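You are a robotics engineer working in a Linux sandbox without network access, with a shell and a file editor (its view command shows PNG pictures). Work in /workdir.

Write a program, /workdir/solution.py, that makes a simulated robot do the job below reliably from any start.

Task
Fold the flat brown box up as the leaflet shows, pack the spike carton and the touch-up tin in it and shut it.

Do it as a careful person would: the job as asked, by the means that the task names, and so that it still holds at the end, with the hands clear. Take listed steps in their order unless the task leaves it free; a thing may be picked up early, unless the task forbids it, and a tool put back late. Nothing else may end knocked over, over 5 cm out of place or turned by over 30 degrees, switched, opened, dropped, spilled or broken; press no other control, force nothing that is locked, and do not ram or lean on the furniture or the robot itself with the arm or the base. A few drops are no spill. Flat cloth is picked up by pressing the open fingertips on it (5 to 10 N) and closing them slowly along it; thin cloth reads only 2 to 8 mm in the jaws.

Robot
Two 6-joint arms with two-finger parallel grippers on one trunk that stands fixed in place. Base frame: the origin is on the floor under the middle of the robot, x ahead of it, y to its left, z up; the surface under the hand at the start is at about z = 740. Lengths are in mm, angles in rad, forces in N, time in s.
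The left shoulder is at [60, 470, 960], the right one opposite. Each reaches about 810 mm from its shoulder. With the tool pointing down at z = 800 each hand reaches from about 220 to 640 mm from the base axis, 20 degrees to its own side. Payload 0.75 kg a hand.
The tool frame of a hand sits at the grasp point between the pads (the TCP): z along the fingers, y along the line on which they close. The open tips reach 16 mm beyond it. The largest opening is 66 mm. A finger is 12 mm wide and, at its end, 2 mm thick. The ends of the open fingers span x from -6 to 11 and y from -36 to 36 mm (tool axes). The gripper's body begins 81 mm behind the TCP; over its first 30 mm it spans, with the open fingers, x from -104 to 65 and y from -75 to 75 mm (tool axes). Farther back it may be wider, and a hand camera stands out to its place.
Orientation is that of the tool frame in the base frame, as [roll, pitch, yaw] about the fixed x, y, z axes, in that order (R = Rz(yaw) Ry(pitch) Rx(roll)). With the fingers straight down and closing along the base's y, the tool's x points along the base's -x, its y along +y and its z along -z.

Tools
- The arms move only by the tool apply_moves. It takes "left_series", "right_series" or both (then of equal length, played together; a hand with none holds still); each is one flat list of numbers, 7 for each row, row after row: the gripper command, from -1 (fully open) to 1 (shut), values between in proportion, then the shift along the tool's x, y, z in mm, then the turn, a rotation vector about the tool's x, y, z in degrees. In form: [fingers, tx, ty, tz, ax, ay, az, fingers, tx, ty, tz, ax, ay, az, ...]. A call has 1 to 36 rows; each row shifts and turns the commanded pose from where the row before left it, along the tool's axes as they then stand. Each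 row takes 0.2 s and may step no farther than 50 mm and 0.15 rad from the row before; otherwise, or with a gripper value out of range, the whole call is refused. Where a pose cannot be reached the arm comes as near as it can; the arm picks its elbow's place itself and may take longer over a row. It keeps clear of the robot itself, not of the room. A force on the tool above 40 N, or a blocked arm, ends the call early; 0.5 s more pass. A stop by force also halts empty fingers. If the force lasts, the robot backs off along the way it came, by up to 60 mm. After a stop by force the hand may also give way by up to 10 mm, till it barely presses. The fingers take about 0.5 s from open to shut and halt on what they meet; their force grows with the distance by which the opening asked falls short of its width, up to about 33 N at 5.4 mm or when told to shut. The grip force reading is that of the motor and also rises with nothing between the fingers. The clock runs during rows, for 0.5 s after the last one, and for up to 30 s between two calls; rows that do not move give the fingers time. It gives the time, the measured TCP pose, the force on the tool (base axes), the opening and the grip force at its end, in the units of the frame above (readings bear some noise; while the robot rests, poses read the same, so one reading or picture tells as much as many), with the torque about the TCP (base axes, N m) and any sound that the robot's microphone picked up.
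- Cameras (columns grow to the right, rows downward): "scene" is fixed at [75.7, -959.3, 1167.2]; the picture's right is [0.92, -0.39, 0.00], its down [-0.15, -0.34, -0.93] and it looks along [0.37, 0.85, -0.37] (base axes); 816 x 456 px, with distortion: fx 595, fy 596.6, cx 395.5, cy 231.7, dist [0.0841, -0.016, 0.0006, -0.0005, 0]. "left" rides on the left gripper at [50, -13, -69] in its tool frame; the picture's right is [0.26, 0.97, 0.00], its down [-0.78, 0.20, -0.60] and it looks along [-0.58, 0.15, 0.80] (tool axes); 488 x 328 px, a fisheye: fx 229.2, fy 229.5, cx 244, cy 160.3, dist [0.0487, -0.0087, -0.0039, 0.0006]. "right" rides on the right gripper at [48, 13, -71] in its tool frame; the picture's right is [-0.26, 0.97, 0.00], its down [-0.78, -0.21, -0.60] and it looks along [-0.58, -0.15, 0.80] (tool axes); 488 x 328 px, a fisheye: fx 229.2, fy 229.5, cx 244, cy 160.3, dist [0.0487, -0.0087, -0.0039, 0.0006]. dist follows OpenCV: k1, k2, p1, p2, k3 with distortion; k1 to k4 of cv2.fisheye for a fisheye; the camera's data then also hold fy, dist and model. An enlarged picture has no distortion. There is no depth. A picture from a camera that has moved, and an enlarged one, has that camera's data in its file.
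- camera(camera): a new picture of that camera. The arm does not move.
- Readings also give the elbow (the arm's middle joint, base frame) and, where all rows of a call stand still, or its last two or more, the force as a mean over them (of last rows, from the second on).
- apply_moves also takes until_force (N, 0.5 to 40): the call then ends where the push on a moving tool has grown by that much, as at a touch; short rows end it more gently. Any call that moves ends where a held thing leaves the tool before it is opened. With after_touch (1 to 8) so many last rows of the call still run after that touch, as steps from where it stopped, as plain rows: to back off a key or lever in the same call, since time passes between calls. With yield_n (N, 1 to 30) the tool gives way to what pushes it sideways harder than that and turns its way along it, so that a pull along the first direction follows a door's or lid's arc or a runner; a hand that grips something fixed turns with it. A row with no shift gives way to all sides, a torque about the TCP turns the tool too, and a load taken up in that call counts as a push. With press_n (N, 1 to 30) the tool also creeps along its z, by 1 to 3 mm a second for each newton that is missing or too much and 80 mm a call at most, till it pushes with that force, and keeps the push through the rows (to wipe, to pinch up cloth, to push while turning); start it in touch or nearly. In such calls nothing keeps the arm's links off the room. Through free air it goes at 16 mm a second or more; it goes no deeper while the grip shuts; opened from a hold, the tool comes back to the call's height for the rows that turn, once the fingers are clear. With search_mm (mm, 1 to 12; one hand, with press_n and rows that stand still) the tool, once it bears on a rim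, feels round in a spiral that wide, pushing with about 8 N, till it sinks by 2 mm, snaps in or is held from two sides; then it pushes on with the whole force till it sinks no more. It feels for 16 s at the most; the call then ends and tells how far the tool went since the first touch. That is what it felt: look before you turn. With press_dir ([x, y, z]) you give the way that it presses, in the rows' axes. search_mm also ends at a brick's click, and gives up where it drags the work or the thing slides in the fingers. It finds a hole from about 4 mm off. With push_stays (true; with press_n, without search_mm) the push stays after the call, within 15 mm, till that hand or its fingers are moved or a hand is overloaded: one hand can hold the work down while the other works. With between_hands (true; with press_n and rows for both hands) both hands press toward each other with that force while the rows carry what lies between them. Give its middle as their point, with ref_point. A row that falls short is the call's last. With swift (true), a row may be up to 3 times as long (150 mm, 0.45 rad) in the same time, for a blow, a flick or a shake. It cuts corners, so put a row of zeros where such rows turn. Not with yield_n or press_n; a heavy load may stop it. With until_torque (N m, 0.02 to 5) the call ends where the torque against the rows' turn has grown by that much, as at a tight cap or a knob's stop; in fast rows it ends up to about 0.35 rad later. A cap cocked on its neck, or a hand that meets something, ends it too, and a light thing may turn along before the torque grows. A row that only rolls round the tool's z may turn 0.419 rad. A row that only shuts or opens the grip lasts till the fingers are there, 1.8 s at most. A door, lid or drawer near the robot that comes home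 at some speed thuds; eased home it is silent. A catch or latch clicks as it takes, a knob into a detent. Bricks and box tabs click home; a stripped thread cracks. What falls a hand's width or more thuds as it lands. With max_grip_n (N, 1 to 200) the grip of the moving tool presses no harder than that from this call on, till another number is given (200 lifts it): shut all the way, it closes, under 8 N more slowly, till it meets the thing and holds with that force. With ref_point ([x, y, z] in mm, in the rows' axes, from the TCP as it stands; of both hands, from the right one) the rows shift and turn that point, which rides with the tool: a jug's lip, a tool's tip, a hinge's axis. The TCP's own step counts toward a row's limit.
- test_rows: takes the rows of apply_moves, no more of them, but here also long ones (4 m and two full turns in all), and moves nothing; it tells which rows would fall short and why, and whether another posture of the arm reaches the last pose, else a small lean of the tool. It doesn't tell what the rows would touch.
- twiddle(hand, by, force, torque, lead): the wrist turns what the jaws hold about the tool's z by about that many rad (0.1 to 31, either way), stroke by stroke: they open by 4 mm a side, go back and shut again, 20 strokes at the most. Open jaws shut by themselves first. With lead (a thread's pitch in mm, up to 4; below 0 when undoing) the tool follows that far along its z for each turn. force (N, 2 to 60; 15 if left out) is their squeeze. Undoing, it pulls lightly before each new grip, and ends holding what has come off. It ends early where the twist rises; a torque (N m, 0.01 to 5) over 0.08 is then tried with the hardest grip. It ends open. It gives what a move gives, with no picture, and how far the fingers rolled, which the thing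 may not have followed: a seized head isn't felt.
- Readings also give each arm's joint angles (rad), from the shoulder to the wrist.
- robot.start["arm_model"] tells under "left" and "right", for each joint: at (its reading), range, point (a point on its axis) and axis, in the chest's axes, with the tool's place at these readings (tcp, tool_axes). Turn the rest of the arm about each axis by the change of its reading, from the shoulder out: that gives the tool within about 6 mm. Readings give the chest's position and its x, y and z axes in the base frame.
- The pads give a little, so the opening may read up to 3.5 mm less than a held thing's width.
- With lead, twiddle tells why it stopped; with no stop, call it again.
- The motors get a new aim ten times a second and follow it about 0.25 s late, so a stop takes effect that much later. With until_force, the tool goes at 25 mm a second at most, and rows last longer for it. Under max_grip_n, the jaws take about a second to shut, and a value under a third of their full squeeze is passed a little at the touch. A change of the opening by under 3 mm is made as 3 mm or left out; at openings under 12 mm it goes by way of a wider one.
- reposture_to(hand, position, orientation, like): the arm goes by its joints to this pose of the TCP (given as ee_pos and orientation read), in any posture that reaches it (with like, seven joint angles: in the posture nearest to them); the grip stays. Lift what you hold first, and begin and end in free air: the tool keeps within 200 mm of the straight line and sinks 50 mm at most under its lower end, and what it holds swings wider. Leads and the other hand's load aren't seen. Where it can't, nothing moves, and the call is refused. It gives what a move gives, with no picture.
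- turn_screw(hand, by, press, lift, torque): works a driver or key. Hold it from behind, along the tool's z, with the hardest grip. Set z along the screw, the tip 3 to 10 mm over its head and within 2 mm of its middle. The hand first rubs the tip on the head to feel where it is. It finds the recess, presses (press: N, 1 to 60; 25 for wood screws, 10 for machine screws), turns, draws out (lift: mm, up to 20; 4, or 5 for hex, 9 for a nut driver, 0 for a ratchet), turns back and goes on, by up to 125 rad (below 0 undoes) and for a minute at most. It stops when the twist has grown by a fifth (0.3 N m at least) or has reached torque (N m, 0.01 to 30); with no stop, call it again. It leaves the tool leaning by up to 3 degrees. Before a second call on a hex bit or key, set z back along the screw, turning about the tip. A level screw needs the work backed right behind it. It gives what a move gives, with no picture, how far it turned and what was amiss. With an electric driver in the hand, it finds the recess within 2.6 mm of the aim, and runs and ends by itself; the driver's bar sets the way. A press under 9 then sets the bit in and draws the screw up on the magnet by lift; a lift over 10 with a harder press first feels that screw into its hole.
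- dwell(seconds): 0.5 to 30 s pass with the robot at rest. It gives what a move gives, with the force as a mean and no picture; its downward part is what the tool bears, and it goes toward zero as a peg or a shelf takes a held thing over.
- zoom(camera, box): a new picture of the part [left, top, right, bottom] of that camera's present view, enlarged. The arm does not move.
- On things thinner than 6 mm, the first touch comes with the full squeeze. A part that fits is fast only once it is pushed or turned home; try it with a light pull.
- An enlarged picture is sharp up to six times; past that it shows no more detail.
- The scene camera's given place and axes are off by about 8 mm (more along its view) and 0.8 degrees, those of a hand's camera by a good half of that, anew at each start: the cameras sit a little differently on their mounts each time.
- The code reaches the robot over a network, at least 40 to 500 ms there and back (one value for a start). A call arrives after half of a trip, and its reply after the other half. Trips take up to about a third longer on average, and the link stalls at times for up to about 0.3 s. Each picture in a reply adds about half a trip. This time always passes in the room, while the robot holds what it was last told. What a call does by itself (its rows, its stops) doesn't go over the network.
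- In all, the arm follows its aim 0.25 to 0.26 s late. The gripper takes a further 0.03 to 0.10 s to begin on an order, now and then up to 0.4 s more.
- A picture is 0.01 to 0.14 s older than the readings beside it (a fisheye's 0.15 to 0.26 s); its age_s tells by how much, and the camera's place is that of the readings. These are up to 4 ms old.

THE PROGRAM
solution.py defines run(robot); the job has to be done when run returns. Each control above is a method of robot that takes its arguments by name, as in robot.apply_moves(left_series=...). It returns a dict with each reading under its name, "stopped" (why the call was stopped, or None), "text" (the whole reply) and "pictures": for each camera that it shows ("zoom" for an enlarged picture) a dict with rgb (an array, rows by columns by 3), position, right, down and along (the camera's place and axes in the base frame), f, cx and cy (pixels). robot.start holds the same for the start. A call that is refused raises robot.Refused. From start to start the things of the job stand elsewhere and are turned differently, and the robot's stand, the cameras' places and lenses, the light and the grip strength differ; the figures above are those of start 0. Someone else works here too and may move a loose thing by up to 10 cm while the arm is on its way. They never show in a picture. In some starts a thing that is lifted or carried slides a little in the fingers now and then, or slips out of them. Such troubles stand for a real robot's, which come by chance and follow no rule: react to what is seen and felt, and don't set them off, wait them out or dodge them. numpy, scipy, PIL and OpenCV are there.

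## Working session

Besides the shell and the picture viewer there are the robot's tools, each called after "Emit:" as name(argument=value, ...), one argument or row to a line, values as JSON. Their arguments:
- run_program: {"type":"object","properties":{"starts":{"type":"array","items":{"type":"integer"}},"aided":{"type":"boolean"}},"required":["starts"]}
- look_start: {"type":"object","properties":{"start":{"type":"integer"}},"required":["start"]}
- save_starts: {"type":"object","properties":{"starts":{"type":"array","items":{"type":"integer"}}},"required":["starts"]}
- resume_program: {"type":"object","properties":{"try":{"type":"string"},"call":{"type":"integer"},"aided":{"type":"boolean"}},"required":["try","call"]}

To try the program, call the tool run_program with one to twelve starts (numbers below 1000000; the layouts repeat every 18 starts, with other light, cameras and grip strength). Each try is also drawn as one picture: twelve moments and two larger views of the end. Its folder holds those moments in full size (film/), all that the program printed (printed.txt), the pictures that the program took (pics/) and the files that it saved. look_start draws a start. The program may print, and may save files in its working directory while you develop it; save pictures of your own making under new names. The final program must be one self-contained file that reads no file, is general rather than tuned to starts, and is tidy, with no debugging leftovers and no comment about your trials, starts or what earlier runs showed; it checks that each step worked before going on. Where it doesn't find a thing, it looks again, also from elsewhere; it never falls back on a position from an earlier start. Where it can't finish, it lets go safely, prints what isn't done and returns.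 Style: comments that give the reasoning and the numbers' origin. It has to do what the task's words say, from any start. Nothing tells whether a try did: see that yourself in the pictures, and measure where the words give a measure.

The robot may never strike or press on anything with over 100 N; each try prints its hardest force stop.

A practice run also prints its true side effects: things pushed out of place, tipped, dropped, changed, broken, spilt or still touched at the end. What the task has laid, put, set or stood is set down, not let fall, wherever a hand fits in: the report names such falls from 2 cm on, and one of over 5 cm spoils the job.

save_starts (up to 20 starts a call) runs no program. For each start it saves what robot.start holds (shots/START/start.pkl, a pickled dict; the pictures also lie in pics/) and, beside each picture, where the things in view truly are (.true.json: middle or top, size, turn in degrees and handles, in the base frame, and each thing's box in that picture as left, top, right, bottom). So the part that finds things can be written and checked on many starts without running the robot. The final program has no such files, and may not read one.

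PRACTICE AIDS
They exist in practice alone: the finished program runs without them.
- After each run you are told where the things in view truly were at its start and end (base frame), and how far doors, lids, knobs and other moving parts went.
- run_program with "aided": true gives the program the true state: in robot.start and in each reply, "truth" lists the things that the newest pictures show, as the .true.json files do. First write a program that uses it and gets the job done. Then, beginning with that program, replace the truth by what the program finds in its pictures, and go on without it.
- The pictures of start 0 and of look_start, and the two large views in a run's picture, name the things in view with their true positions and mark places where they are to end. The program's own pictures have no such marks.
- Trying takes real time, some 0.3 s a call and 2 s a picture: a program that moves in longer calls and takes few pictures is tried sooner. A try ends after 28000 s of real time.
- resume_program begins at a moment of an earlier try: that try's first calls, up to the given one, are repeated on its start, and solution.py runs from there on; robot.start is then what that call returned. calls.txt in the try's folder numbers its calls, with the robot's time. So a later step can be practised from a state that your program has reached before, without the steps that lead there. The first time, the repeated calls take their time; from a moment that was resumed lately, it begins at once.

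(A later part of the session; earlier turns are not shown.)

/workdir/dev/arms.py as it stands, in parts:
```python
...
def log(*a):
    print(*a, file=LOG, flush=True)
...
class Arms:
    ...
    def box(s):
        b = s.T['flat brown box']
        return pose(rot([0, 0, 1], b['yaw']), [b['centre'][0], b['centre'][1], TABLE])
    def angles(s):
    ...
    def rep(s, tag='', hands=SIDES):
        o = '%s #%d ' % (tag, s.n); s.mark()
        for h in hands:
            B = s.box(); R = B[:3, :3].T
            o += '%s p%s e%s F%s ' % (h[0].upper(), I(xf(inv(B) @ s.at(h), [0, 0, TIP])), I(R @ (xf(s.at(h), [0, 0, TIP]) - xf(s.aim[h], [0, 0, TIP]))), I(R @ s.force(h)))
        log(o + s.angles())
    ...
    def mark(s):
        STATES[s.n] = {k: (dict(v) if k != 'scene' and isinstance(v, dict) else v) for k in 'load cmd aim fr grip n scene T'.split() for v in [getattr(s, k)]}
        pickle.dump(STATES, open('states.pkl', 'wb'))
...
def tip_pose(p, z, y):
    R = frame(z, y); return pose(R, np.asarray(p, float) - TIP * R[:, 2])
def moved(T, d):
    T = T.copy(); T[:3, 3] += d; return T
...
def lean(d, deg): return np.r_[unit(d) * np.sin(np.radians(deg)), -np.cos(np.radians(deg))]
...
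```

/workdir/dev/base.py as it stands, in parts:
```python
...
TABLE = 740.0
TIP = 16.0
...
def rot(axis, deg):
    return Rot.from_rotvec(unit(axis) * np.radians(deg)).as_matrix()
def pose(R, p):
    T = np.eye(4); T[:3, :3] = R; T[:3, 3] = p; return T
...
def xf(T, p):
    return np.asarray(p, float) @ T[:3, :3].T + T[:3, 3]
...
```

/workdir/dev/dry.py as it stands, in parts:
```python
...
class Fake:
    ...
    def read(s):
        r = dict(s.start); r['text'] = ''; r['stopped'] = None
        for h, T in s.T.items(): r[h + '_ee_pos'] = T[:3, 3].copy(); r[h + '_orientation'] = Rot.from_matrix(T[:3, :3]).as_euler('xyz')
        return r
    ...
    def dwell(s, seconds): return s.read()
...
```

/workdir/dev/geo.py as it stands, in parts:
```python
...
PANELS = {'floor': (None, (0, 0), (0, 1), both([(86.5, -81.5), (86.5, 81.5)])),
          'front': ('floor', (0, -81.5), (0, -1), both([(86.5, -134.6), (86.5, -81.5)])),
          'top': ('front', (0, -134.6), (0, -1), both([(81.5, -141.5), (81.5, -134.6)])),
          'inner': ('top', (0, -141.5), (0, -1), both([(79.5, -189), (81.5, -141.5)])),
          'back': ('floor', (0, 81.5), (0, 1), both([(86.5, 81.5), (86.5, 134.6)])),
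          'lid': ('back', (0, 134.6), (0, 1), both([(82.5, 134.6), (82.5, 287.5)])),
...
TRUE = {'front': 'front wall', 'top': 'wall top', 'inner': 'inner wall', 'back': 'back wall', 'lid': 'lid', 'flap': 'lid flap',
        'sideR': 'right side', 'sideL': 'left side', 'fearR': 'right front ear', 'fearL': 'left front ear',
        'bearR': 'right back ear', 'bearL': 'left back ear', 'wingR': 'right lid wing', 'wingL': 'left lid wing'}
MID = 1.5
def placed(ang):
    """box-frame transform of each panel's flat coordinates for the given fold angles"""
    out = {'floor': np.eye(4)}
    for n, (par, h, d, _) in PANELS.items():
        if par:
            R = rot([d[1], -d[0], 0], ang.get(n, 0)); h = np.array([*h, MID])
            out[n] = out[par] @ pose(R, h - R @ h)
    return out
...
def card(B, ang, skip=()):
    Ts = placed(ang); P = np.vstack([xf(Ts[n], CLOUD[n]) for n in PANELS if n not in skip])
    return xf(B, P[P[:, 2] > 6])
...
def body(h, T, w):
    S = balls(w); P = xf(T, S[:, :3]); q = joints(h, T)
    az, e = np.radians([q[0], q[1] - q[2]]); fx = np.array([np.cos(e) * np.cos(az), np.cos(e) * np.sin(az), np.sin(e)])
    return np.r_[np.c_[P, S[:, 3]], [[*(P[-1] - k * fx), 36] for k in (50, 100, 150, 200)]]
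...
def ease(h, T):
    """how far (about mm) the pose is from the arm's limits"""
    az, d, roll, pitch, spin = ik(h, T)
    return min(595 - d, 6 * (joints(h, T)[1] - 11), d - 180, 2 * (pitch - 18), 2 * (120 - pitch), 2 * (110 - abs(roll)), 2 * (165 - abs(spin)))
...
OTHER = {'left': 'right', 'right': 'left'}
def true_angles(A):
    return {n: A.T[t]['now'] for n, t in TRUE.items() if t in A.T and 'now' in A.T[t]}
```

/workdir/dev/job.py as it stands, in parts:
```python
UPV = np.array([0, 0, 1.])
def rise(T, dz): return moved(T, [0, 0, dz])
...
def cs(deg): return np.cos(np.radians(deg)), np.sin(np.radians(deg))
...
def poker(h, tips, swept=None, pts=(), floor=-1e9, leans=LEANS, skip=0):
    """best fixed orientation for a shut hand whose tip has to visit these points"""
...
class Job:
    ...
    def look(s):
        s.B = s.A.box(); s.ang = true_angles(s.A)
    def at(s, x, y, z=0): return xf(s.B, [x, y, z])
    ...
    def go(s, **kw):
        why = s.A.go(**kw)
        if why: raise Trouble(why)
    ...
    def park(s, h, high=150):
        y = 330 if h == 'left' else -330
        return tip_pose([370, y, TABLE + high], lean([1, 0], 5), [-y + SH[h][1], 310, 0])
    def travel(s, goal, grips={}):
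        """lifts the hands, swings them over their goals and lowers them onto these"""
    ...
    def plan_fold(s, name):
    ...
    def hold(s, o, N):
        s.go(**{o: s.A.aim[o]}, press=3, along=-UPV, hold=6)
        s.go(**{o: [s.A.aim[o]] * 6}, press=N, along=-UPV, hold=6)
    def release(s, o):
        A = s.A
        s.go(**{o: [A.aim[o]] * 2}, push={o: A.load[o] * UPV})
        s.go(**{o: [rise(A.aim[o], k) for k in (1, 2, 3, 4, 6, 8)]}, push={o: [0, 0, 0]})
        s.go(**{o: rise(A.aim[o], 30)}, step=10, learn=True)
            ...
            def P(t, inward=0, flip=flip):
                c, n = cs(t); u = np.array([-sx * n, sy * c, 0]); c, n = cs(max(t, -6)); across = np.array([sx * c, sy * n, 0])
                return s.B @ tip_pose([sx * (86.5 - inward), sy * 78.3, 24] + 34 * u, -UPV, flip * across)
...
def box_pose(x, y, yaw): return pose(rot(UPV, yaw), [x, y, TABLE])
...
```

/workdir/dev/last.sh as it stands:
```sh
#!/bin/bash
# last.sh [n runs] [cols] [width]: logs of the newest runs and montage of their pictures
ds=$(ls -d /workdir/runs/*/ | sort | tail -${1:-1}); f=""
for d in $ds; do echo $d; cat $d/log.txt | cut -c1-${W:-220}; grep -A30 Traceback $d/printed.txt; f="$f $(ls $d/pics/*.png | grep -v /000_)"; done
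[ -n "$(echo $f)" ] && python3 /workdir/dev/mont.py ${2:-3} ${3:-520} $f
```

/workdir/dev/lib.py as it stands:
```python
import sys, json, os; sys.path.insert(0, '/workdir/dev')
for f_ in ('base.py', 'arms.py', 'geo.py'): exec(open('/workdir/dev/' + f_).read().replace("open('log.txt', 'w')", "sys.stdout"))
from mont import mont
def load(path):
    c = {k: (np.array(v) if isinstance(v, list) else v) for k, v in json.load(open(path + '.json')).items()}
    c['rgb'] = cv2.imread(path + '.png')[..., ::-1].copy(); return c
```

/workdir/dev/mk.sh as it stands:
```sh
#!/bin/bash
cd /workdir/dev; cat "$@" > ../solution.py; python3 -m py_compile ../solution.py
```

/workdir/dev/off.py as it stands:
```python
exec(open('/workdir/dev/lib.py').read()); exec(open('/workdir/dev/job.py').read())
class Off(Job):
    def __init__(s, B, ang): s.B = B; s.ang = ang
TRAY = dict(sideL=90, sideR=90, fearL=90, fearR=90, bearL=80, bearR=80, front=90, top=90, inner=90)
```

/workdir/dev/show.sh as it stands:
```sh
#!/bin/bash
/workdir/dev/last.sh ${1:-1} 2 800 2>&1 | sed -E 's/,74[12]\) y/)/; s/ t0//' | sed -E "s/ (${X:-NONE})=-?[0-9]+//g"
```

```bash
cd /workdir/dev; python3 - <<'E'
s=open('geo.py').read()
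s=s.replace("""    out = {'floor': np.eye(4)}
""","""    R = rot([-1, 0, 0], ang.get('tray', 0)); h = np.array([0, 81.5, MID])
    out = {'floor': pose(R, h - R @ h)}
""")
s=s.replace("""def true_angles(A):
    return {n: A.T[t]['now'] for n, t in TRUE.items() if t in A.T and 'now' in A.T[t]}""","""def true_angles(A):
    return {'tray': A.T['flat brown box']['tilt'], **{n: A.T[t]['now'] for n, t in TRUE.items() if t in A.T and 'now' in A.T[t]}}""")
open('geo.py','w').write(s)
s=open('arms.py').read()
s=s.replace("""        return pose(rot([0, 0, 1], b['yaw']), [b['centre'][0], b['centre'][1], TABLE])""","""        if b['tilt'] > 3:
            w = s.T['back wall']; R = rot([0, 0, 1], np.degrees(np.arctan2(w['axis'][1], w['axis'][0])))
            return pose(R, np.r_[w['pivot'][:2], TABLE] - 81.5 * R[:, 1])
        return pose(rot([0, 0, 1], b['yaw']), [b['centre'][0], b['centre'][1], TABLE])""")
open('arms.py','w').write(s)
E
cat > /tmp/map5.py <<'E'
exec(open('/workdir/dev/off.py').read())
from multiprocessing import Pool
def f(a):
    x,y,yaw=a
    B=box_pose(x,y,yaw+180)@pose(np.eye(3),[0,-211,0]); out=[]
    for t in (0,46):
      for n,ang in (('wingR',{}),('wingL',{'wingR':100}),('flap',{'wingR':100,'wingL':100})):
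        m,p=Off(B,{**TRAY,**ang,'tray':t,'back':t}).plan_fold(n); out.append('%4.0f%s'%(m,p[0][0] if p else '-'))
    return '%s %s'%(a,' '.join(out))
with Pool(2) as P:
    for r in P.imap(f,[(x,y,yaw) for yaw in (0,12) for x in (380,405) for y in (-200,-160,-125,-88,-40)]): print(r)
E
time python3 /tmp/map5.py
```

```text
(380, -200, 0)  -15-  -15-    3r  -15-  -15-    1r
(380, -160, 0)    1r    9r   17r   -6r    8r   16r
(380, -125, 0)    2r   14r   20r    2r   14r   20r
(380, -88, 0)    2r   11r   20r    2r   11r   22r
(380, -40, 0)    2r    0r   19r    2r    0r   23r
(405, -200, 0)  -15-  -15-   -0r  -15-  -15-   -3r
(405, -160, 0)  -14r   -3r   18r  -14r   -3r   17r
(405, -125, 0)    3r   13r   18r    1r   13r   20r
(405, -88, 0)    5r    9r   18r    6r    9r   23r
(405, -40, 0)   11r   -4r   19r   12r   -4r   20r
(380, -200, 12)  -11r   -1r    1r  -11r   -7r   -4r
(380, -160, 12)    2r   14r   16r   -2r   15r   17r
(380, -125, 12)    5r   16r   18r    4r   16r   20r
(380, -88, 12)    9r   13r   19r    6r   13r   18r
(380, -40, 12)    9r  -15-   20r    7r  -15-   18r
(405, -200, 12)  -15-  -15-   -1r  -15-  -15-   -7r
(405, -160, 12)   -8r   15r   16r   -8r   15r   17r
(405, -125, 12)    6r    5r   15r    3r    5r   18r
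(405, -88, 12)   11r  -15-   20r    7r  -15-   18r
(405, -40, 12)   12r  -15-   14r   12r  -15-   14r
real	0m45.890s
user	1m29.195s
sys	0m0.693s
```

```bash
cd /workdir/dev; cat > e29.py <<'E'
def run(robot):
    try: work(robot)
    except (Trouble, RuntimeError) as e: log('TROUBLE', e)
def work(robot):
    J = Job(robot, ('054', 190)); A = J.A; s = J
    h, o = 'left', 'right'; Y = s.B[:3, 1]
    on = lambda t, out=0, z=36: xf(s.B @ placed({'tray': t})['floor'], [0, -83 - out, z])
    ts = (0, 45, 90)
    leans = lambda d, tilts: [(t, np.degrees(np.arctan2(d[1], d[0])) + a) for t in tilts for a in (-30, -15, 0, 15, 30)]
    pts = [card(s.B, {**s.ang, 'tray': t, 'back': t}) for t in ts]
    m, R = poker(h, [on(t) for t in ts], None, pts, leans=leans(Y, (38,)), skip=4); log('worker', m, R[:, 2], R[:, 1])
    P = lambda *k: pose(R, on(*k) - TIP * R[:, 2])
    S = np.vstack([body(h, P(t), 0) for t in ts]); p = s.at(0, 116, 3)
    m, Rh = poker(o, [p], [S], [np.vstack(pts)], leans=leans(-Y, (24, 36, 44))); log('holder', m, Rh[:, 2], Rh[:, 1])
    Hd = pose(Rh, p - TIP * Rh[:, 2])
    s.travel({h: P(0, 20), o: rise(Hd, 22)}, {h: 1, o: 1}); s.hold(o, 18); A.rep('ready')
    s.go(**{h: P(0, 3)}, step=5, learn=True); A.rep('near')
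    s.go(**{h: [A.aim[h]] * 3}, press=5, along=Y, hold=4); A.rep('touch')
    for t in range(15, 91, 15):
        c, n = cs(t - 7.5 + 12)
        s.go(**{h: moved(A.aim[h], on(t) - on(t - 15))}, press=6, along=c * Y - n * UPV, push={h: 1.5 * (n * Y + c * UPV)}, step=5); A.rep('t %d' % t)
    s.go(**{h: A.aim[h]}, press=6, along=-UPV, hold=15); A.rep('held')
    look(A, s.at(0, 80, 80), 130)
    for t in (75, 60, 45):
        c, n = cs(t + 7.5 + 12)
        s.go(**{h: moved(A.aim[h], on(t) - on(t + 15))}, press=3, along=c * Y - n * UPV, push={h: [0, 0, 0]}, step=7); A.rep('t %d' % t)
    s.go(**{h: moved(A.aim[h], 30 * (UPV - Y))}, push={h: [0, 0, 0]}, step=8); A.rep('off')
    s.release(o); A.rep('rest')
    look(A, s.at(0, 80, 80), 130)
E
./mk.sh base.py arms.py geo.py job.py e29.py
```

```text
(no output)
```

Emit:
resume_program(
  try="054_start3",
  call=190,
  aided=true,
)

```text
start 3: the program ran to its end; ended at 509 s after 23 calls; force stops 0; side effects: none; picture: runs/063_start3/film.png
truly, at the start (base frame, mm): flat brown box middle [442.0, 9.0, 742.0], turned -164.0 degrees; spike carton middle [620.0, 271.0, 750.0], turned 24.0 degrees; flat brown box inside top [442.0, 8.0, 743.0], turned -164.0 degrees; touch-up tin middle [347.0, 264.0, 750.0], turned 120.0 degrees; flat brown box right side middle [333.0, -23.0, 742.0], turned to -0.0 degrees (shut 90.0, open 0.0); flat brown box right front ear middle [303.0, 81.0, 742.0], turned to -0.0 degrees (shut 90.0, open 0.0); flat brown box right back ear middle [364.0, -126.0, 742.0], turned to -0.0 degrees (shut 90.0, open 0.0); flat brown box inner wall middle [395.0, 170.0, 742.0], turned to 0.0 degrees (shut 90.0, open 0.0); flat brown box wall top middle [403.0, 142.0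, 742.0], turned to -0.0 degrees (shut 90.0, open 0.0); flat brown box front wall middle [411.0, 113.0, 742.0], turned to 0.0 degrees (shut 90.0, open 0.0); flat brown box back wall middle [473.0, -94.0, 742.0], turned to -0.1 degrees (shut 90.0, open 0.0); flat brown box right lid wing middle [404.0, -225.0, 741.0], turned to -0.0 degrees (shut 90.0, open 0.0); flat brown box left front ear middle [520.0, 144.0, 742.0], turned to -0.0 degrees (shut 90.0, open 0.0); flat brown box left side middle [551.0, 41.0, 742.0], turned to -0.0 degrees (shut 90.0, open 0.0); flat brown box lid middle [502.0, -193.0, 741.0], turned to 0.1 degrees (shut 90.0, open 0.0); flat brown box left back ear middle [581.0, -62.0, 742.0], turned to -0.0 degrees (shut 90.0, open 0.0)
truly, at the end (base frame, mm): flat brown box middle [404.0, 107.0, 790.0], turned 179.0 degrees; spike carton middle [620.0, 271.0, 750.0], turned 24.0 degrees; flat brown box inside top [404.0, 105.0, 790.0], turned 179.0 degrees; touch-up tin middle [347.0, 264.0, 750.0], turned 120.0 degrees; flat brown box back wall middle [402.0, 15.0, 742.0], turned to 36.3 degrees (shut 90.0, open 0.0); flat brown box wall top middle [404.0, 139.0, 879.0], turned to 80.4 degrees (shut 90.0, open 0.0); flat brown box left back ear middle [460.0, 25.0, 764.0], turned to 84.3 degrees (shut 90.0, open 0.0); flat brown box front wall middle [404.0, 158.0, 860.0], turned to 89.5 degrees (shut 90.0, open 0.0); flat brown box inner wall middle [404.0, 151.0, 856.0], turned to 98.7 degrees (shut 90.0, open 0.0); flat brown box right back ear middle [345.0, 27.0, 764.0], turned to 84.3 degrees (shut 90.0, open 0.0); flat brown box right front ear middle [347.0, 155.0, 858.0], turned to 89.6 degrees (shut 90.0, open 0.0); flat brown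 box lid middle [401.0, -88.0, 742.0], turned to -0.1 degrees (shut 90.0, open 0.0); flat brown box left side middle [491.0, 91.0, 811.0], turned to 88.7 degrees (shut 90.0, open 0.0); flat brown box right side middle [316.0, 93.0, 811.0], turned to 88.7 degrees (shut 90.0, open 0.0); flat brown box left lid wing middle [503.0, -93.0, 742.0], turned to 0.2 degrees (shut 90.0, open 0.0); flat brown box right lid wing middle [299.0, -90.0, 742.0], turned to 0.5 degrees (shut 90.0, open 0.0)
truly, parts that move: flat brown box right side turns from 90 (shut) to 0 (open) degrees: -0 at the start, -0 to 90.3 on the way, 88.7 at the end; flat brown box right front ear turns from 90 (shut) to 0 (open) degrees: -0 at the start, -0 to 90.8 on the way, 89.6 at the end; flat brown box right back ear turns from 90 (shut) to 0 (open) degrees: -0 at the start, -0 to 89.4 on the way, 84.3 at the end; flat brown box inner wall turns from 90 (shut) to 0 (open) degrees: 0 at the start, 0 to 98.8 on the way, 98.7 at the end; flat brown box wall top turns from 90 (shut) to 0 (open) degrees: -0 at the start, -0 to 94.8 on the way, 80.4 at the end; flat brown box front wall turns from 90 (shut) to 0 (open) degrees: 0 at the start, 0 to 90.5 on the way, 89.5 at the end; flat brown box back wall turns from 90 (shut) to 0 (open) degrees: -0.1 at the start, -0.1 to 87 on the way, 36.3 at the end; flat brown box right lid wing turns from 90 (shut) to 0 (open) degrees: -0 at the start, -0 to 0.6 on the way, 0.5 at the end
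```

```bash
cd /workdir; X='FW|IW|WT|LFE|RFE|LS|RS' dev/show.sh
```

```text
/workdir/runs/063_start3/
worker 11.59106474662987 [ 0.1 -0.6 -0.8] [ 0.7  0.6 -0.3]
holder 23.2785262062706 [-0.1  0.6 -0.8] [ 0.8 -0.4 -0.4]
ready #195 L p(1,-104,38) e(1,-1,2) F(1,-1,2) R p(1,122,-1) e(1,6,0) F(-1,0,21) box(403,123)179 LBE=81 RBE=80 
near #196 L p(-4,-91,37) e(-4,-5,1) F(5,-5,2) R p(1,122,-1) e(1,6,0) F(-1,0,21) box(403,123)179 LBE=81 RBE=80 
touch #197 L p(0,-90,35) e(0,0,-1) F(0,-6,0) R p(1,122,-1) e(1,6,0) F(1,1,21) box(403,123,743) y179 t1 BW=1 LBE=81 RBE=80 
t 15 #198 L p(3,-78,69) e(2,-3,-9) F(0,-8,-2) R p(3,122,-1) e(1,6,0) F(0,1,22) box(403,121,760) y179 t13 BW=13 LBE=81 RBE=80 
t 30 #199 L p(-4,-58,106) e(-4,-6,-9) F(0,-11,0) R p(3,122,-1) e(1,6,0) F(0,0,22) box(403,117,774) y179 t23 BW=23 LBE=82 RBE=81 
t 45 #200 L p(-4,-22,141) e(-4,-3,-3) F(-1,-8,6) R p(2,122,-1) e(1,6,0) F(2,2,22) box(404,104,794) y179 t40 BW=40 LBE=85 RBE=85 
t 60 #201 L p(-2,21,166) e(-3,1,0) F(2,-7,6) R p(2,122,-1) e(1,6,0) F(1,1,22) box(403,86,810) y179 t57 BW=56 LBE=87 RBE=87 
t 75 #202 L p(-2,62,177) e(-3,0,0) F(1,-5,8) R p(2,122,-1) e(1,6,0) F(2,2,21) box(403,68,819) y179 t71 BW=71 LBE=88 RBE=88 
t 90 #203 L p(-1,107,178) e(-3,1,0) F(2,-3,8) R p(2,122,-1) e(1,6,0) F(0,2,21) box(403,46,823) y179 t87 BW=87 LBE=89 RBE=89 
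held #204 L p(-1,108,177) e(-3,1,0) F(2,-2,8) R p(2,122,-1) e(1,6,0) F(1,2,20) box(403,46,823) y179 t87 BW=87 LBE=89 RBE=89 
t 75 #206 L p(-2,65,177) e(-3,3,0) F(-4,3,6) R p(2,122,-1) e(1,6,0) F(1,2,23) box(403,66,819) y179 t72 BW=72 LBE=88 RBE=88 
t 60 #207 L p(-2,21,166) e(-3,1,0) F(-6,3,4) R p(2,122,-1) e(1,6,0) F(1,3,23) box(403,86,810) y179 t57 BW=57 LBE=87 RBE=87 
t 45 #208 L p(-3,-17,145) e(-4,1,1) F(-6,1,3) R p(2,122,-1) e(1,6,0) F(2,3,22) box(404,102,796) y179 t42 BW=42 LBE=85 RBE=85 
off #209 L p(4,-47,179) e(3,2,5) F(-5,2,-3) R p(2,122,-1) e(1,6,0) F(0,2,21) box(404,107,790) y179 t36 BW=36 LBE=84 RBE=84 
rest #212 L p(4,-47,180) e(4,1,6) F(-4,2,-2) R p(2,117,40) e(1,1,2) F(-7,-6,-4) box(404,107,790) y179 t36 BW=36 LBE=84 RBE=84 
```

```bash
cd /workdir; grep -o '^[a-z]* *[0-9]* #[0-9]*\|FW=[0-9]*\|WT=[0-9]*\|IW=[0-9]*' runs/063*/log.txt | paste -sd' ' | fold -w 200; cat runs/050*/log.txt | cut -c1-230
```

```text
ready #195 FW=90 IW=84 WT=95 near #196 FW=90 IW=84 WT=95 touch #197 FW=90 IW=85 WT=95 t 15 #198 FW=90 IW=85 WT=94 t 30 #199 FW=90 IW=90 WT=89 t 45 #200 FW=90 IW=99 WT=80 t 60 #201 FW=90 IW=99 WT=80 t 
75 #202 FW=90 IW=99 WT=80 t 90 #203 FW=90 IW=99 WT=80 held #204 FW=90 IW=99 WT=80 t 75 #206 FW=90 IW=99 WT=80 t 60 #207 FW=90 IW=99 WT=80 t 45 #208 FW=90 IW=99 WT=80 off #209 FW=90 IW=99 WT=80 rest #2
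12 FW=90 IW=99 WT=80
over #154 L p(-5,-71,66) e(-3,-9,2) F(0,1,3) box(373,0,741) y-179 t0 FW=90 IW=99 LBE=81 LFE=90 LS=90 RBE=80 RFE=90 RS=90 WT=80 
   !! 155 ['heard: click, click']
touch #155 L p(-4,-72,62) e(-2,-10,0) F(1,-2,7) box(373,0,741) y-179 t0 FW=90 IW=98 LBE=81 LFE=90 LS=90 RBE=80 RFE=90 RS=90 WT=81 
press 8 #156 L p(-4,-72,62) e(-2,-10,0) F(0,0,10) box(373,0,741) y-179 t0 FW=90 IW=98 LBE=81 LFE=90 LS=90 RBE=80 RFE=90 RS=90 WT=81 
press 14 #157 L p(-4,-72,61) e(-2,-10,0) F(-1,1,15) box(373,0,741) y-179 t0 FW=90 IW=93 LBE=81 LFE=90 LS=90 RBE=80 RFE=90 RS=90 WT=86 
press 20 #158 L p(-4,-71,60) e(-2,-10,0) F(-2,2,24) box(373,0,741) y-179 t0 FW=90 IW=84 LBE=81 LFE=90 LS=90 RBE=80 RFE=90 RS=90 WT=95 
press 27 #159 L p(-3,-71,60) e(-2,-10,0) F(-1,0,33) box(373,0,741) y-179 t0 FW=90 IW=84 LBE=81 LFE=90 LS=90 RBE=80 RFE=90 RS=90 WT=95 
rel #163 L p(-3,-71,96) e(-1,-10,-2) F(0,1,-4) box(373,1,741) y-179 t0 FW=90 IW=84 LBE=81 LFE=90 LS=90 RBE=80 RFE=90 RS=90 WT=95 
end #169 box(372,0,742) y-179 t0 FW=90 IW=84 LBE=81 LFE=90 LS=90 RBE=80 RFE=90 RS=90 WT=95 
saved s5 at call 170
```

View /tmp/m.png

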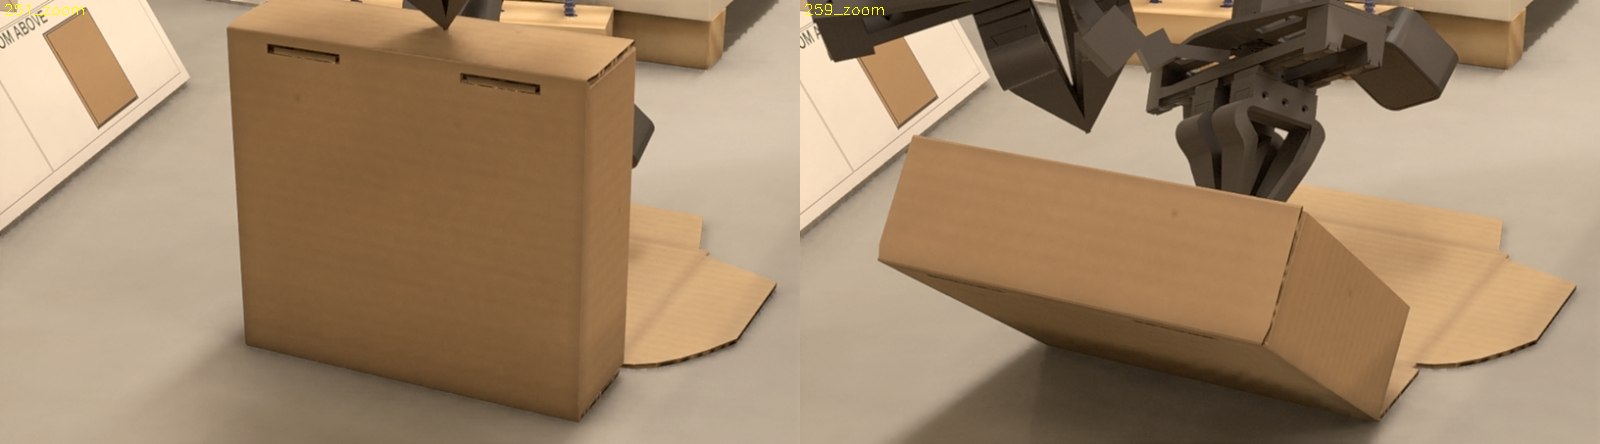

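```bash
cd /workdir/dev; cat > e30.py <<'E'
def run(robot):
    try: work(robot)
    except (Trouble, RuntimeError) as e: log('TROUBLE', e)
def work(robot):
    J = Job(robot, ('063', 213)); A = J.A; s = J
    s.ang = {**{n: 90 for n in PANELS}, 'bearL': 80, 'bearR': 80, 'back': 36, 'tray': 36, 'lid': 0, 'wingL': 0, 'wingR': 0, 'flap': 0}
    h, o = 'left', 'right'; Y = s.B[:3, 1]; t0 = 36
    best = (-1e9,)
    for sx in (1, -1):
        for flip in (1, -1):
            for a in (0, 18):
                G = tip_pose([sx * 85, -30, 35], lean([0, 1], a), [flip, 0, 0])
                P = lambda t, G=G: s.B @ placed({'tray': t})['floor'] @ G
                m = min(ease(h, P(t)) for t in (0, t0)); log(sx, flip, a, m)
                if m > best[0]: best = (m, P)
    P = best[1]
    s.travel({h: P(t0) @ pose(np.eye(3), [0, 0, -35]), o: s.park(o)}, {h: -1, o: -1})
    s.go(**{h: P(t0)}, step=10, learn=True); A.rep('at', [h])
    s.go(**{h: [1]}, hold=3); A.rep('grip %.1f' % A.r[h + '_gripper_width'], [h])
    for t in (24, 12, 0): s.go(**{h: P(t)}, step=8, turn=4, learn=True); A.rep('t %d' % t, [h])
    s.go(**{h: [-1]}, hold=3); A.rep('open', [h])
    s.go(**{h: rise(A.aim[h], 50)}); A.rep('up', [h]); s.look()
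    look(A, s.at(0, 40, 50), 130)
    m, R = poker(h, [s.at(0, -76, 54)], None, [card(s.B, s.ang)], skip=4, leans=[(0, 0), (12, 0)]); log(m, R[:, 2], R[:, 1])
    Q = lambda z: pose(R, s.at(0, -77, z) - TIP * R[:, 2])
    s.travel({h: Q(70)}, {h: 1}); A.rep('over', [h])
    for N in (3, 10, 16): s.go(**{h: [A.aim[h]] * 3}, press=N, along=-UPV, hold=8); A.rep('press %d' % N, [h])
    s.release(h); A.rep('rel', [h])
    for k in range(2): robot.dwell(seconds=30); look(A, s.at(0, 0, 60), 110); A.rep('later', [])
E
./mk.sh base.py arms.py geo.py job.py e30.py
```

```text
(no output)
```

Emit:
resume_program(
  try="063_start3",
  call=213,
  aided=true,
)

```text
start 3: the program crashed; ended at 509 s after 0 calls; force stops 0; side effects: none; picture: runs/064_start3/film.png
truly, at the start (base frame, mm): flat brown box middle [442.0, 9.0, 742.0], turned -164.0 degrees; spike carton middle [620.0, 271.0, 750.0], turned 24.0 degrees; flat brown box inside top [442.0, 8.0, 743.0], turned -164.0 degrees; touch-up tin middle [347.0, 264.0, 750.0], turned 120.0 degrees; flat brown box right side middle [333.0, -23.0, 742.0], turned to -0.0 degrees (shut 90.0, open 0.0); flat brown box right front ear middle [303.0, 81.0, 742.0], turned to -0.0 degrees (shut 90.0, open 0.0); flat brown box right back ear middle [364.0, -126.0, 742.0], turned to -0.0 degrees (shut 90.0, open 0.0); flat brown box inner wall middle [395.0, 170.0, 742.0], turned to 0.0 degrees (shut 90.0, open 0.0); flat brown box wall top middle [403.0, 142.0, 742.0], turned to -0.0 degrees (shut 90.0, open 0.0); flat brown box front wall middle [411.0, 113.0, 742.0], turned to 0.0 degrees (shut 90.0, open 0.0); flat brown box back wall middle [473.0, -94.0, 742.0], turned to -0.1 degrees (shut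 90.0, open 0.0); flat brown box right lid wing middle [404.0, -225.0, 741.0], turned to -0.0 degrees (shut 90.0, open 0.0); flat brown box left front ear middle [520.0, 144.0, 742.0], turned to -0.0 degrees (shut 90.0, open 0.0); flat brown box left side middle [551.0, 41.0, 742.0], turned to -0.0 degrees (shut 90.0, open 0.0); flat brown box lid middle [502.0, -193.0, 741.0], turned to 0.1 degrees (shut 90.0, open 0.0); flat brown box left back ear middle [581.0, -62.0, 742.0], turned to -0.0 degrees (shut 90.0, open 0.0)
truly, at the end (base frame, mm): flat brown box middle [404.0, 107.0, 790.0], turned 179.0 degrees; spike carton middle [620.0, 271.0, 750.0], turned 24.0 degrees; flat brown box inside top [404.0, 105.0, 790.0], turned 179.0 degrees; touch-up tin middle [347.0, 264.0, 750.0], turned 120.0 degrees; flat brown box back wall middle [402.0, 15.0, 742.0], turned to 36.3 degrees (shut 90.0, open 0.0); flat brown box wall top middle [404.0, 139.0, 879.0], turned to 80.4 degrees (shut 90.0, open 0.0); flat brown box left back ear middle [460.0, 25.0, 764.0], turned to 84.3 degrees (shut 90.0, open 0.0); flat brown box front wall middle [404.0, 158.0, 860.0], turned to 89.5 degrees (shut 90.0, open 0.0); flat brown box inner wall middle [404.0, 151.0, 856.0], turned to 98.7 degrees (shut 90.0, open 0.0); flat brown box right back ear middle [345.0, 27.0, 764.0], turned to 84.3 degrees (shut 90.0, open 0.0); flat brown box right front ear middle [347.0, 155.0, 858.0], turned to 89.6 degrees (shut 90.0, open 0.0); flat brown box lid middle [401.0, -88.0, 742.0], turned to -0.1 degrees (shut 90.0, open 0.0); flat brown box left side middle [491.0, 91.0, 811.0], turned to 88.7 degrees (shut 90.0, open 0.0); flat brown box right side middle [316.0, 93.0, 811.0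], turned to 88.7 degrees (shut 90.0, open 0.0); flat brown box left lid wing middle [503.0, -93.0, 742.0], turned to 0.2 degrees (shut 90.0, open 0.0); flat brown box right lid wing middle [299.0, -90.0, 742.0], turned to 0.5 degrees (shut 90.0, open 0.0)
truly, parts that move: flat brown box right side turns from 90 (shut) to 0 (open) degrees: -0 at the start, -0 to 90.3 on the way, 88.7 at the end; flat brown box right front ear turns from 90 (shut) to 0 (open) degrees: -0 at the start, -0 to 89.6 on the way, 89.6 at the end; flat brown box right back ear turns from 90 (shut) to 0 (open) degrees: -0 at the start, -0 to 89.4 on the way, 84.3 at the end; flat brown box inner wall turns from 90 (shut) to 0 (open) degrees: 0 at the start, 0 to 98.8 on the way, 98.7 at the end; flat brown box wall top turns from 90 (shut) to 0 (open) degrees: -0 at the start, -0 to 94.8 on the way, 80.4 at the end; flat brown box front wall turns from 90 (shut) to 0 (open) degrees: 0 at the start, 0 to 90.5 on the way, 89.5 at the end; flat brown box back wall turns from 90 (shut) to 0 (open) degrees: -0.1 at the start, -0.1 to 87 on the way, 36.3 at the end; flat brown box right lid wing turns from 90 (shut) to 0 (open) degrees: -0 at the start, -0 to 0.6 on the way, 0.5 at the end
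Traceback (most recent call last):
  File "solution.py", line 564, in run
    try: work(robot)
         ~~~~^^^^^^^
  File "solution.py", line 567, in work
    J = Job(robot, ('063', 213)); A = J.A; s = J
  File "solution.py", line 316, in __init__
    s.A = Arms(robot, state); s.look()
          ~~~~^^^^^^^^^^^^^^
  File "solution.py", line 83, in __init__
    s.__dict__.update(pickle.load(open(glob.glob('/workdir/runs/%s*/states.pkl' % state[0])[-1], 'rb'))[state[1]])
                      ~~~~~~~~~~~~~~~~~~~~~~~~~~~~~~~~~~~~~~~~~~~~~~~~~~~~~~~~~~~~~~~~~~~~~~~~~~~~~~~~~^^^^^^^^^^
KeyError: 213
```

```bash
cd /workdir; X='LFE|RFE|LS|RS|LBE|RBE' dev/show.sh
```

```text
/workdir/runs/064_start3/
Traceback (most recent call last):
  File "solution.py", line 564, in run
    try: work(robot)
         ~~~~^^^^^^^
  File "solution.py", line 567, in work
    J = Job(robot, ('063', 213)); A = J.A; s = J
  File "solution.py", line 316, in __init__
    s.A = Arms(robot, state); s.look()
          ~~~~^^^^^^^^^^^^^^
  File "solution.py", line 83, in __init__
    s.__dict__.update(pickle.load(open(glob.glob('/workdir/runs/%s*/states.pkl' % state[0])[-1], 'rb'))[state[1]])
                      ~~~~~~~~~~~~~~~~~~~~~~~~~~~~~~~~~~~~~~~~~~~~~~~~~~~~~~~~~~~~~~~~~~~~~~~~~~~~~~~~~^^^^^^^^^^
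KeyError: 213
```

```bash
cd /workdir/dev; sed -i "s/('063', 213)/('063', 212)/" e30.py; ./mk.sh base.py arms.py geo.py job.py e30.py
```

```text
(no output)
```

Emit:
resume_program(
  try="063_start3",
  call=212,
  aided=true,
)

```text
start 3: the program ran to its end; ended at 610 s after 24 calls; force stops 0; side effects: none; picture: runs/065_start3/film.png
truly, at the start (base frame, mm): flat brown box middle [442.0, 9.0, 742.0], turned -164.0 degrees; spike carton middle [620.0, 271.0, 750.0], turned 24.0 degrees; flat brown box inside top [442.0, 8.0, 743.0], turned -164.0 degrees; touch-up tin middle [347.0, 264.0, 750.0], turned 120.0 degrees; flat brown box right side middle [333.0, -23.0, 742.0], turned to -0.0 degrees (shut 90.0, open 0.0); flat brown box right front ear middle [303.0, 81.0, 742.0], turned to -0.0 degrees (shut 90.0, open 0.0); flat brown box right back ear middle [364.0, -126.0, 742.0], turned to -0.0 degrees (shut 90.0, open 0.0); flat brown box inner wall middle [395.0, 170.0, 742.0], turned to 0.0 degrees (shut 90.0, open 0.0); flat brown box wall top middle [403.0, 142.0, 742.0], turned to -0.0 degrees (shut 90.0, open 0.0); flat brown box front wall middle [411.0, 113.0, 742.0], turned to 0.0 degrees (shut 90.0, open 0.0); flat brown box back wall middle [473.0, -94.0, 742.0], turned to -0.1 degrees (shut 90.0, open 0.0); flat brown box right lid wing middle [404.0, -225.0, 741.0], turned to -0.0 degrees (shut 90.0, open 0.0); flat brown box left front ear middle [520.0, 144.0, 742.0], turned to -0.0 degrees (shut 90.0, open 0.0); flat brown box left side middle [551.0, 41.0, 742.0], turned to -0.0 degrees (shut 90.0, open 0.0); flat brown box lid middle [502.0, -193.0, 741.0], turned to 0.1 degrees (shut 90.0, open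 0.0); flat brown box left back ear middle [581.0, -62.0, 742.0], turned to -0.0 degrees (shut 90.0, open 0.0)
truly, at the end (base frame, mm): flat brown box middle [407.0, 117.0, 741.0], turned 175.0 degrees; spike carton middle [620.0, 271.0, 750.0], turned 24.0 degrees; flat brown box inside top [407.0, 115.0, 743.0], turned 175.0 degrees; touch-up tin middle [347.0, 264.0, 750.0], turned 120.0 degrees; flat brown box wall top middle [414.0, 195.0, 795.0], turned to 80.5 degrees (shut 90.0, open 0.0); flat brown box inner wall middle [413.0, 192.0, 769.0], turned to 98.6 degrees (shut 90.0, open 0.0); flat brown box front wall middle [414.0, 199.0, 768.0], turned to 89.5 degrees (shut 90.0, open 0.0); flat brown box left side middle [494.0, 110.0, 768.0], turned to 88.7 degrees (shut 90.0, open 0.0); flat brown box right side middle [320.0, 125.0, 768.0], turned to 88.7 degrees (shut 90.0, open 0.0); flat brown box lid flap middle [383.0, -156.0, 864.0], turned to 0.3 degrees (shut 90.0, open 0.0); flat brown box left back ear middle [458.0, 31.0, 769.0], turned to 83.7 degrees (shut 90.0, open 0.0); flat brown box right back ear middle [342.0, 41.0, 769.0], turned to 83.7 degrees (shut 90.0, open 0.0); flat brown box back wall middle [398.0, 14.0, 756.0], turned to 33.3 degrees (shut 90.0, open 0.0); blue spike middle [505.0, -447.0, 785.0], turned -77.0 degrees; blue spike middle [555.0, -434.0, 785.0], turned -77.0 degrees; flat brown box lid middle [391.0, -73.0, 812.0], turned to -0.9 degrees (shut 90.0, open 0.0)
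truly, parts that move: flat brown box right side turns from 90 (shut) to 0 (open) degrees: -0 at the start, -0 to 90.3 on the way, 88.7 at the end; flat brown box right front ear turns from 90 (shut) to 0 (open) degrees: -0 at the start, -0 to -0 on the way, -0 at the end; flat brown box right back ear turns from 90 (shut) to 0 (open) degrees: -0 at the start, -0 to 89.4 on the way, 83.7 at the end; flat brown box inner wall turns from 90 (shut) to 0 (open) degrees: 0 at the start, 0 to 98.8 on the way, 98.6 at the end; flat brown box wall top turns from 90 (shut) to 0 (open) degrees: -0 at the start, -0 to 94.8 on the way, 80.5 at the end; flat brown box front wall turns from 90 (shut) to 0 (open) degrees: 0 at the start, 0 to 90.5 on the way, 89.5 at the end; flat brown box back wall turns from 90 (shut) to 0 (open) degrees: -0.1 at the start, -0.1 to 87 on the way, 33.3 at the end; flat brown box right lid wing turns from 90 (shut) to 0 (open) degrees: -0 at the start, -0 to 0.6 on the way, 0.5 at the end
```

```bash
cd /workdir; X='LFE|RFE|LS|RS|LBE|RBE' dev/show.sh
```

```text
/workdir/runs/065_start3/
1 1 0 24.788795034707675
1 1 18 22.537712576308884
1 -1 0 35.88322565920919
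1 -1 18 22.537712576308884
-1 1 0 -53.535243848022105
-1 1 18 -20.916424033692802
-1 -1 0 -53.535243848022105
-1 -1 18 -20.916424033692802
at #216 L p(84,10,94) e(-1,-1,0) F(-5,11,-2) box(404,107,790) y179 t36 BW=36 FW=90 IW=99 WT=80 
grip 2.0 #217 L p(92,9,94) e(-1,-1,0) F(-5,8,0) box(411,104,789) y178 t36 BW=36 FW=90 IW=99 WT=80 
t 24 #218 L p(92,-8,79) e(1,-1,2) F(-5,7,0) box(410,112,775) y176 t24 BW=34 FW=90 IW=99 WT=80 
t 12 #219 L p(92,-21,59) e(-1,0,2) F(-5,6,0) box(409,114,759) y176 t12 BW=34 FW=90 IW=99 WT=80 
t 0 #220 L p(89,-32,37) e(-2,-1,2) F(-4,4,0) box(407,116)175 BW=34 FW=90 IW=99 WT=80 
open #221 L p(89,-31,38) e(-2,0,3) F(-4,4,0) box(407,116)175 BW=34 FW=90 IW=99 WT=80 
up #222 L p(92,-31,84) e(1,-1,-1) F(-1,0,-3) box(407,116)175 BW=34 FW=90 IW=99 WT=80 
10.547778053254556 [ 0.  0. -1.] [0.6 0.8 0. ]
over #226 L p(3,-76,68) e(3,1,-2) F(-1,1,2) box(407,116)175 BW=34 FW=90 IW=99 WT=80 
press 3 #227 L p(2,-78,57) e(2,-1,0) F(1,0,8) box(407,116)175 BW=34 FW=90 IW=99 WT=80 
press 10 #228 L p(2,-78,57) e(2,-1,0) F(4,-2,12) box(407,116)175 BW=34 FW=90 IW=99 WT=80 
press 16 #229 L p(2,-78,57) e(2,-1,0) F(-1,0,17) box(407,116)175 BW=34 FW=90 IW=99 WT=80 
rel #232 L p(-2,-75,100) e(-2,1,5) F(1,0,-4) box(407,117)175 BW=33 FW=90 IW=99 WT=80 
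later #233 box(407,117)175 BW=33 FW=90 IW=99 WT=80 
later #234 box(407,117)175 BW=33 FW=90 IW=99 WT=80 
```

```bash
cd /workdir/dev; cat > e31.py <<'E'
def run(robot):
    try: work(robot)
    except (Trouble, RuntimeError) as e: log('TROUBLE', e)
def work(robot):
    J = Job(robot, ('065', 232)); A = J.A; s = J
    s.ang = {**{n: 90 for n in PANELS}, 'bearL': 80, 'bearR': 80, 'back': 33, 'tray': 0, 'lid': 0, 'wingL': 0, 'wingR': 0, 'flap': 0}
    h, o = 'left', 'right'; Y = s.B[:3, 1]
    best = (-1e9,)
    for flip in (1, -1):
        P = lambda y, z, flip=flip: s.B @ tip_pose([0, y, z], lean([0, 1], 42), [0, flip, 0])
        m = ease(h, P(-60, 55)); log(flip, m)
        if m > best[0]: best = (m, P)
    P = best[1]
    s.travel({h: P(-60, 72)}, {h: 1}); A.rep('over', [h])
    for N in (3, 6, 9, 12, 16): s.go(**{h: [A.aim[h]] * 3}, press=N, along=-UPV, hold=8 + 6 * (N == 3)); A.rep('press %d' % N, [h])
    look(A, s.at(0, -60, 50), 70)
    s.release(h); A.rep('rel', [h])
    for k in range(2): robot.dwell(seconds=30); look(A, s.at(0, -60, 50), 70); A.rep('later', [])
    A.mark()
E
./mk.sh base.py arms.py geo.py job.py e31.py
```

```text
(no output)
```

Emit:
resume_program(
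  try="065_start3",
  call=232,
  aided=true,
)

```text
start 3: the program ran to its end; ended at 638 s after 16 calls; force stops 0; side effects: none; picture: runs/066_start3/film.png
truly, at the start (base frame, mm): flat brown box middle [442.0, 9.0, 742.0], turned -164.0 degrees; spike carton middle [620.0, 271.0, 750.0], turned 24.0 degrees; flat brown box inside top [442.0, 8.0, 743.0], turned -164.0 degrees; touch-up tin middle [347.0, 264.0, 750.0], turned 120.0 degrees; flat brown box right side middle [333.0, -23.0, 742.0], turned to -0.0 degrees (shut 90.0, open 0.0); flat brown box right front ear middle [303.0, 81.0, 742.0], turned to -0.0 degrees (shut 90.0, open 0.0); flat brown box right back ear middle [364.0, -126.0, 742.0], turned to -0.0 degrees (shut 90.0, open 0.0); flat brown box inner wall middle [395.0, 170.0, 742.0], turned to 0.0 degrees (shut 90.0, open 0.0); flat brown box wall top middle [403.0, 142.0, 742.0], turned to -0.0 degrees (shut 90.0, open 0.0); flat brown box front wall middle [411.0, 113.0, 742.0], turned to 0.0 degrees (shut 90.0, open 0.0); flat brown box back wall middle [473.0, -94.0, 742.0], turned to -0.1 degrees (shut 90.0, open 0.0); flat brown box right lid wing middle [404.0, -225.0, 741.0], turned to -0.0 degrees (shut 90.0, open 0.0); flat brown box left front ear middle [520.0, 144.0, 742.0], turned to -0.0 degrees (shut 90.0, open 0.0); flat brown box left side middle [551.0, 41.0, 742.0], turned to -0.0 degrees (shut 90.0, open 0.0); flat brown box lid middle [502.0, -193.0, 741.0], turned to 0.1 degrees (shut 90.0, open 0.0); flat brown box left back ear middle [581.0, -62.0, 742.0], turned to -0.0 degrees (shut 90.0, open 0.0)
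truly, at the end (base frame, mm): flat brown box middle [407.0, 118.0, 741.0], turned 175.0 degrees; spike carton middle [620.0, 271.0, 750.0], turned 24.0 degrees; touch-up tin middle [347.0, 264.0, 750.0], turned 120.0 degrees; flat brown box wall top middle [414.0, 196.0, 795.0], turned to 85.9 degrees (shut 90.0, open 0.0); flat brown box inner wall middle [413.0, 192.0, 769.0], turned to 93.3 degrees (shut 90.0, open 0.0); flat brown box front wall middle [414.0, 199.0, 768.0], turned to 89.5 degrees (shut 90.0, open 0.0); flat brown box right side middle [320.0, 125.0, 768.0], turned to 89.0 degrees (shut 90.0, open 0.0); flat brown box left side middle [493.0, 110.0, 768.0], turned to 89.0 degrees (shut 90.0, open 0.0); flat brown box right back ear middle [342.0, 42.0, 769.0], turned to 83.9 degrees (shut 90.0, open 0.0); flat brown box lid flap middle [383.0, -157.0, 861.0], turned to 0.3 degrees (shut 90.0, open 0.0); flat brown box left back ear middle [457.0, 32.0, 769.0], turned to 83.9 degrees (shut 90.0, open 0.0); flat brown box back wall middle [398.0, 14.0, 756.0], turned to 32.5 degrees (shut 90.0, open 0.0); blue spike middle [505.0, -447.0, 785.0], turned -77.0 degrees; blue spike middle [555.0, -434.0, 785.0], turned -77.0 degrees; flat brown box lid middle [390.0, -73.0, 810.0], turned to -1.0 degrees (shut 90.0, open 0.0); drilled block middle [579.0, -429.0, 760.0], turned -77.0 degrees
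truly, parts that move: flat brown box right side turns from 90 (shut) to 0 (open) degrees: -0 at the start, -0 to 89 on the way, 89 at the end; flat brown box right front ear turns from 90 (shut) to 0 (open) degrees: -0 at the start, -0 to -0 on the way, -0 at the end; flat brown box right back ear turns from 90 (shut) to 0 (open) degrees: -0 at the start, -0 to 84.3 on the way, 83.9 at the end; flat brown box inner wall turns from 90 (shut) to 0 (open) degrees: 0 at the start, 0 to 98.7 on the way, 93.3 at the end; flat brown box wall top turns from 90 (shut) to 0 (open) degrees: -0 at the start, -0 to 85.9 on the way, 85.9 at the end; flat brown box front wall turns from 90 (shut) to 0 (open) degrees: 0 at the start, 0 to 89.8 on the way, 89.5 at the end; flat brown box back wall turns from 90 (shut) to 0 (open) degrees: -0.1 at the start, -0.1 to 36.3 on the way, 32.5 at the end; flat brown box right lid wing turns from 90 (shut) to 0 (open) degrees: -0 at the start, -0 to 0.5 on the way, 0.5 at the end
```

```bash
cd /workdir; X='LFE|RFE|LS|RS|LBE|RBE' dev/show.sh
```

```text
/workdir/runs/066_start3/
1 34.08118402224994
-1 55.00943796026971
over #235 L p(1,-61,72) e(1,-1,0) F(0,0,2) box(407,117)175 BW=33 FW=90 IW=99 L=-1 WT=80 
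press 3 #236 L p(4,-63,54) e(4,-3,0) F(4,-1,6) box(407,117)175 BW=33 FW=90 IW=99 L=-1 WT=80 
press 6 #237 L p(4,-63,54) e(4,-3,0) F(2,-1,8) box(407,117)175 BW=33 FW=90 IW=98 L=-1 WT=81 
press 9 #238 L p(4,-63,54) e(4,-3,0) F(1,0,11) box(407,117)175 BW=33 FW=90 IW=98 L=-1 WT=81 
press 12 #239 L p(4,-63,54) e(4,-3,0) F(-1,1,14) box(407,117)175 BW=33 FW=90 IW=97 L=-1 WT=82 
press 16 #240 L p(4,-63,53) e(4,-3,0) F(-1,2,17) box(407,117)175 BW=33 FW=90 IW=94 L=-1 WT=85 
rel #244 L p(2,-58,96) e(2,1,5) F(-1,0,-4) box(407,118)175 BW=32 FW=90 IW=93 L=-1 WT=86 
later #245 box(407,118)175 BW=32 FW=90 IW=93 L=-1 WT=86 
later #246 box(407,118)175 BW=32 FW=90 IW=93 L=-1 WT=86 
```

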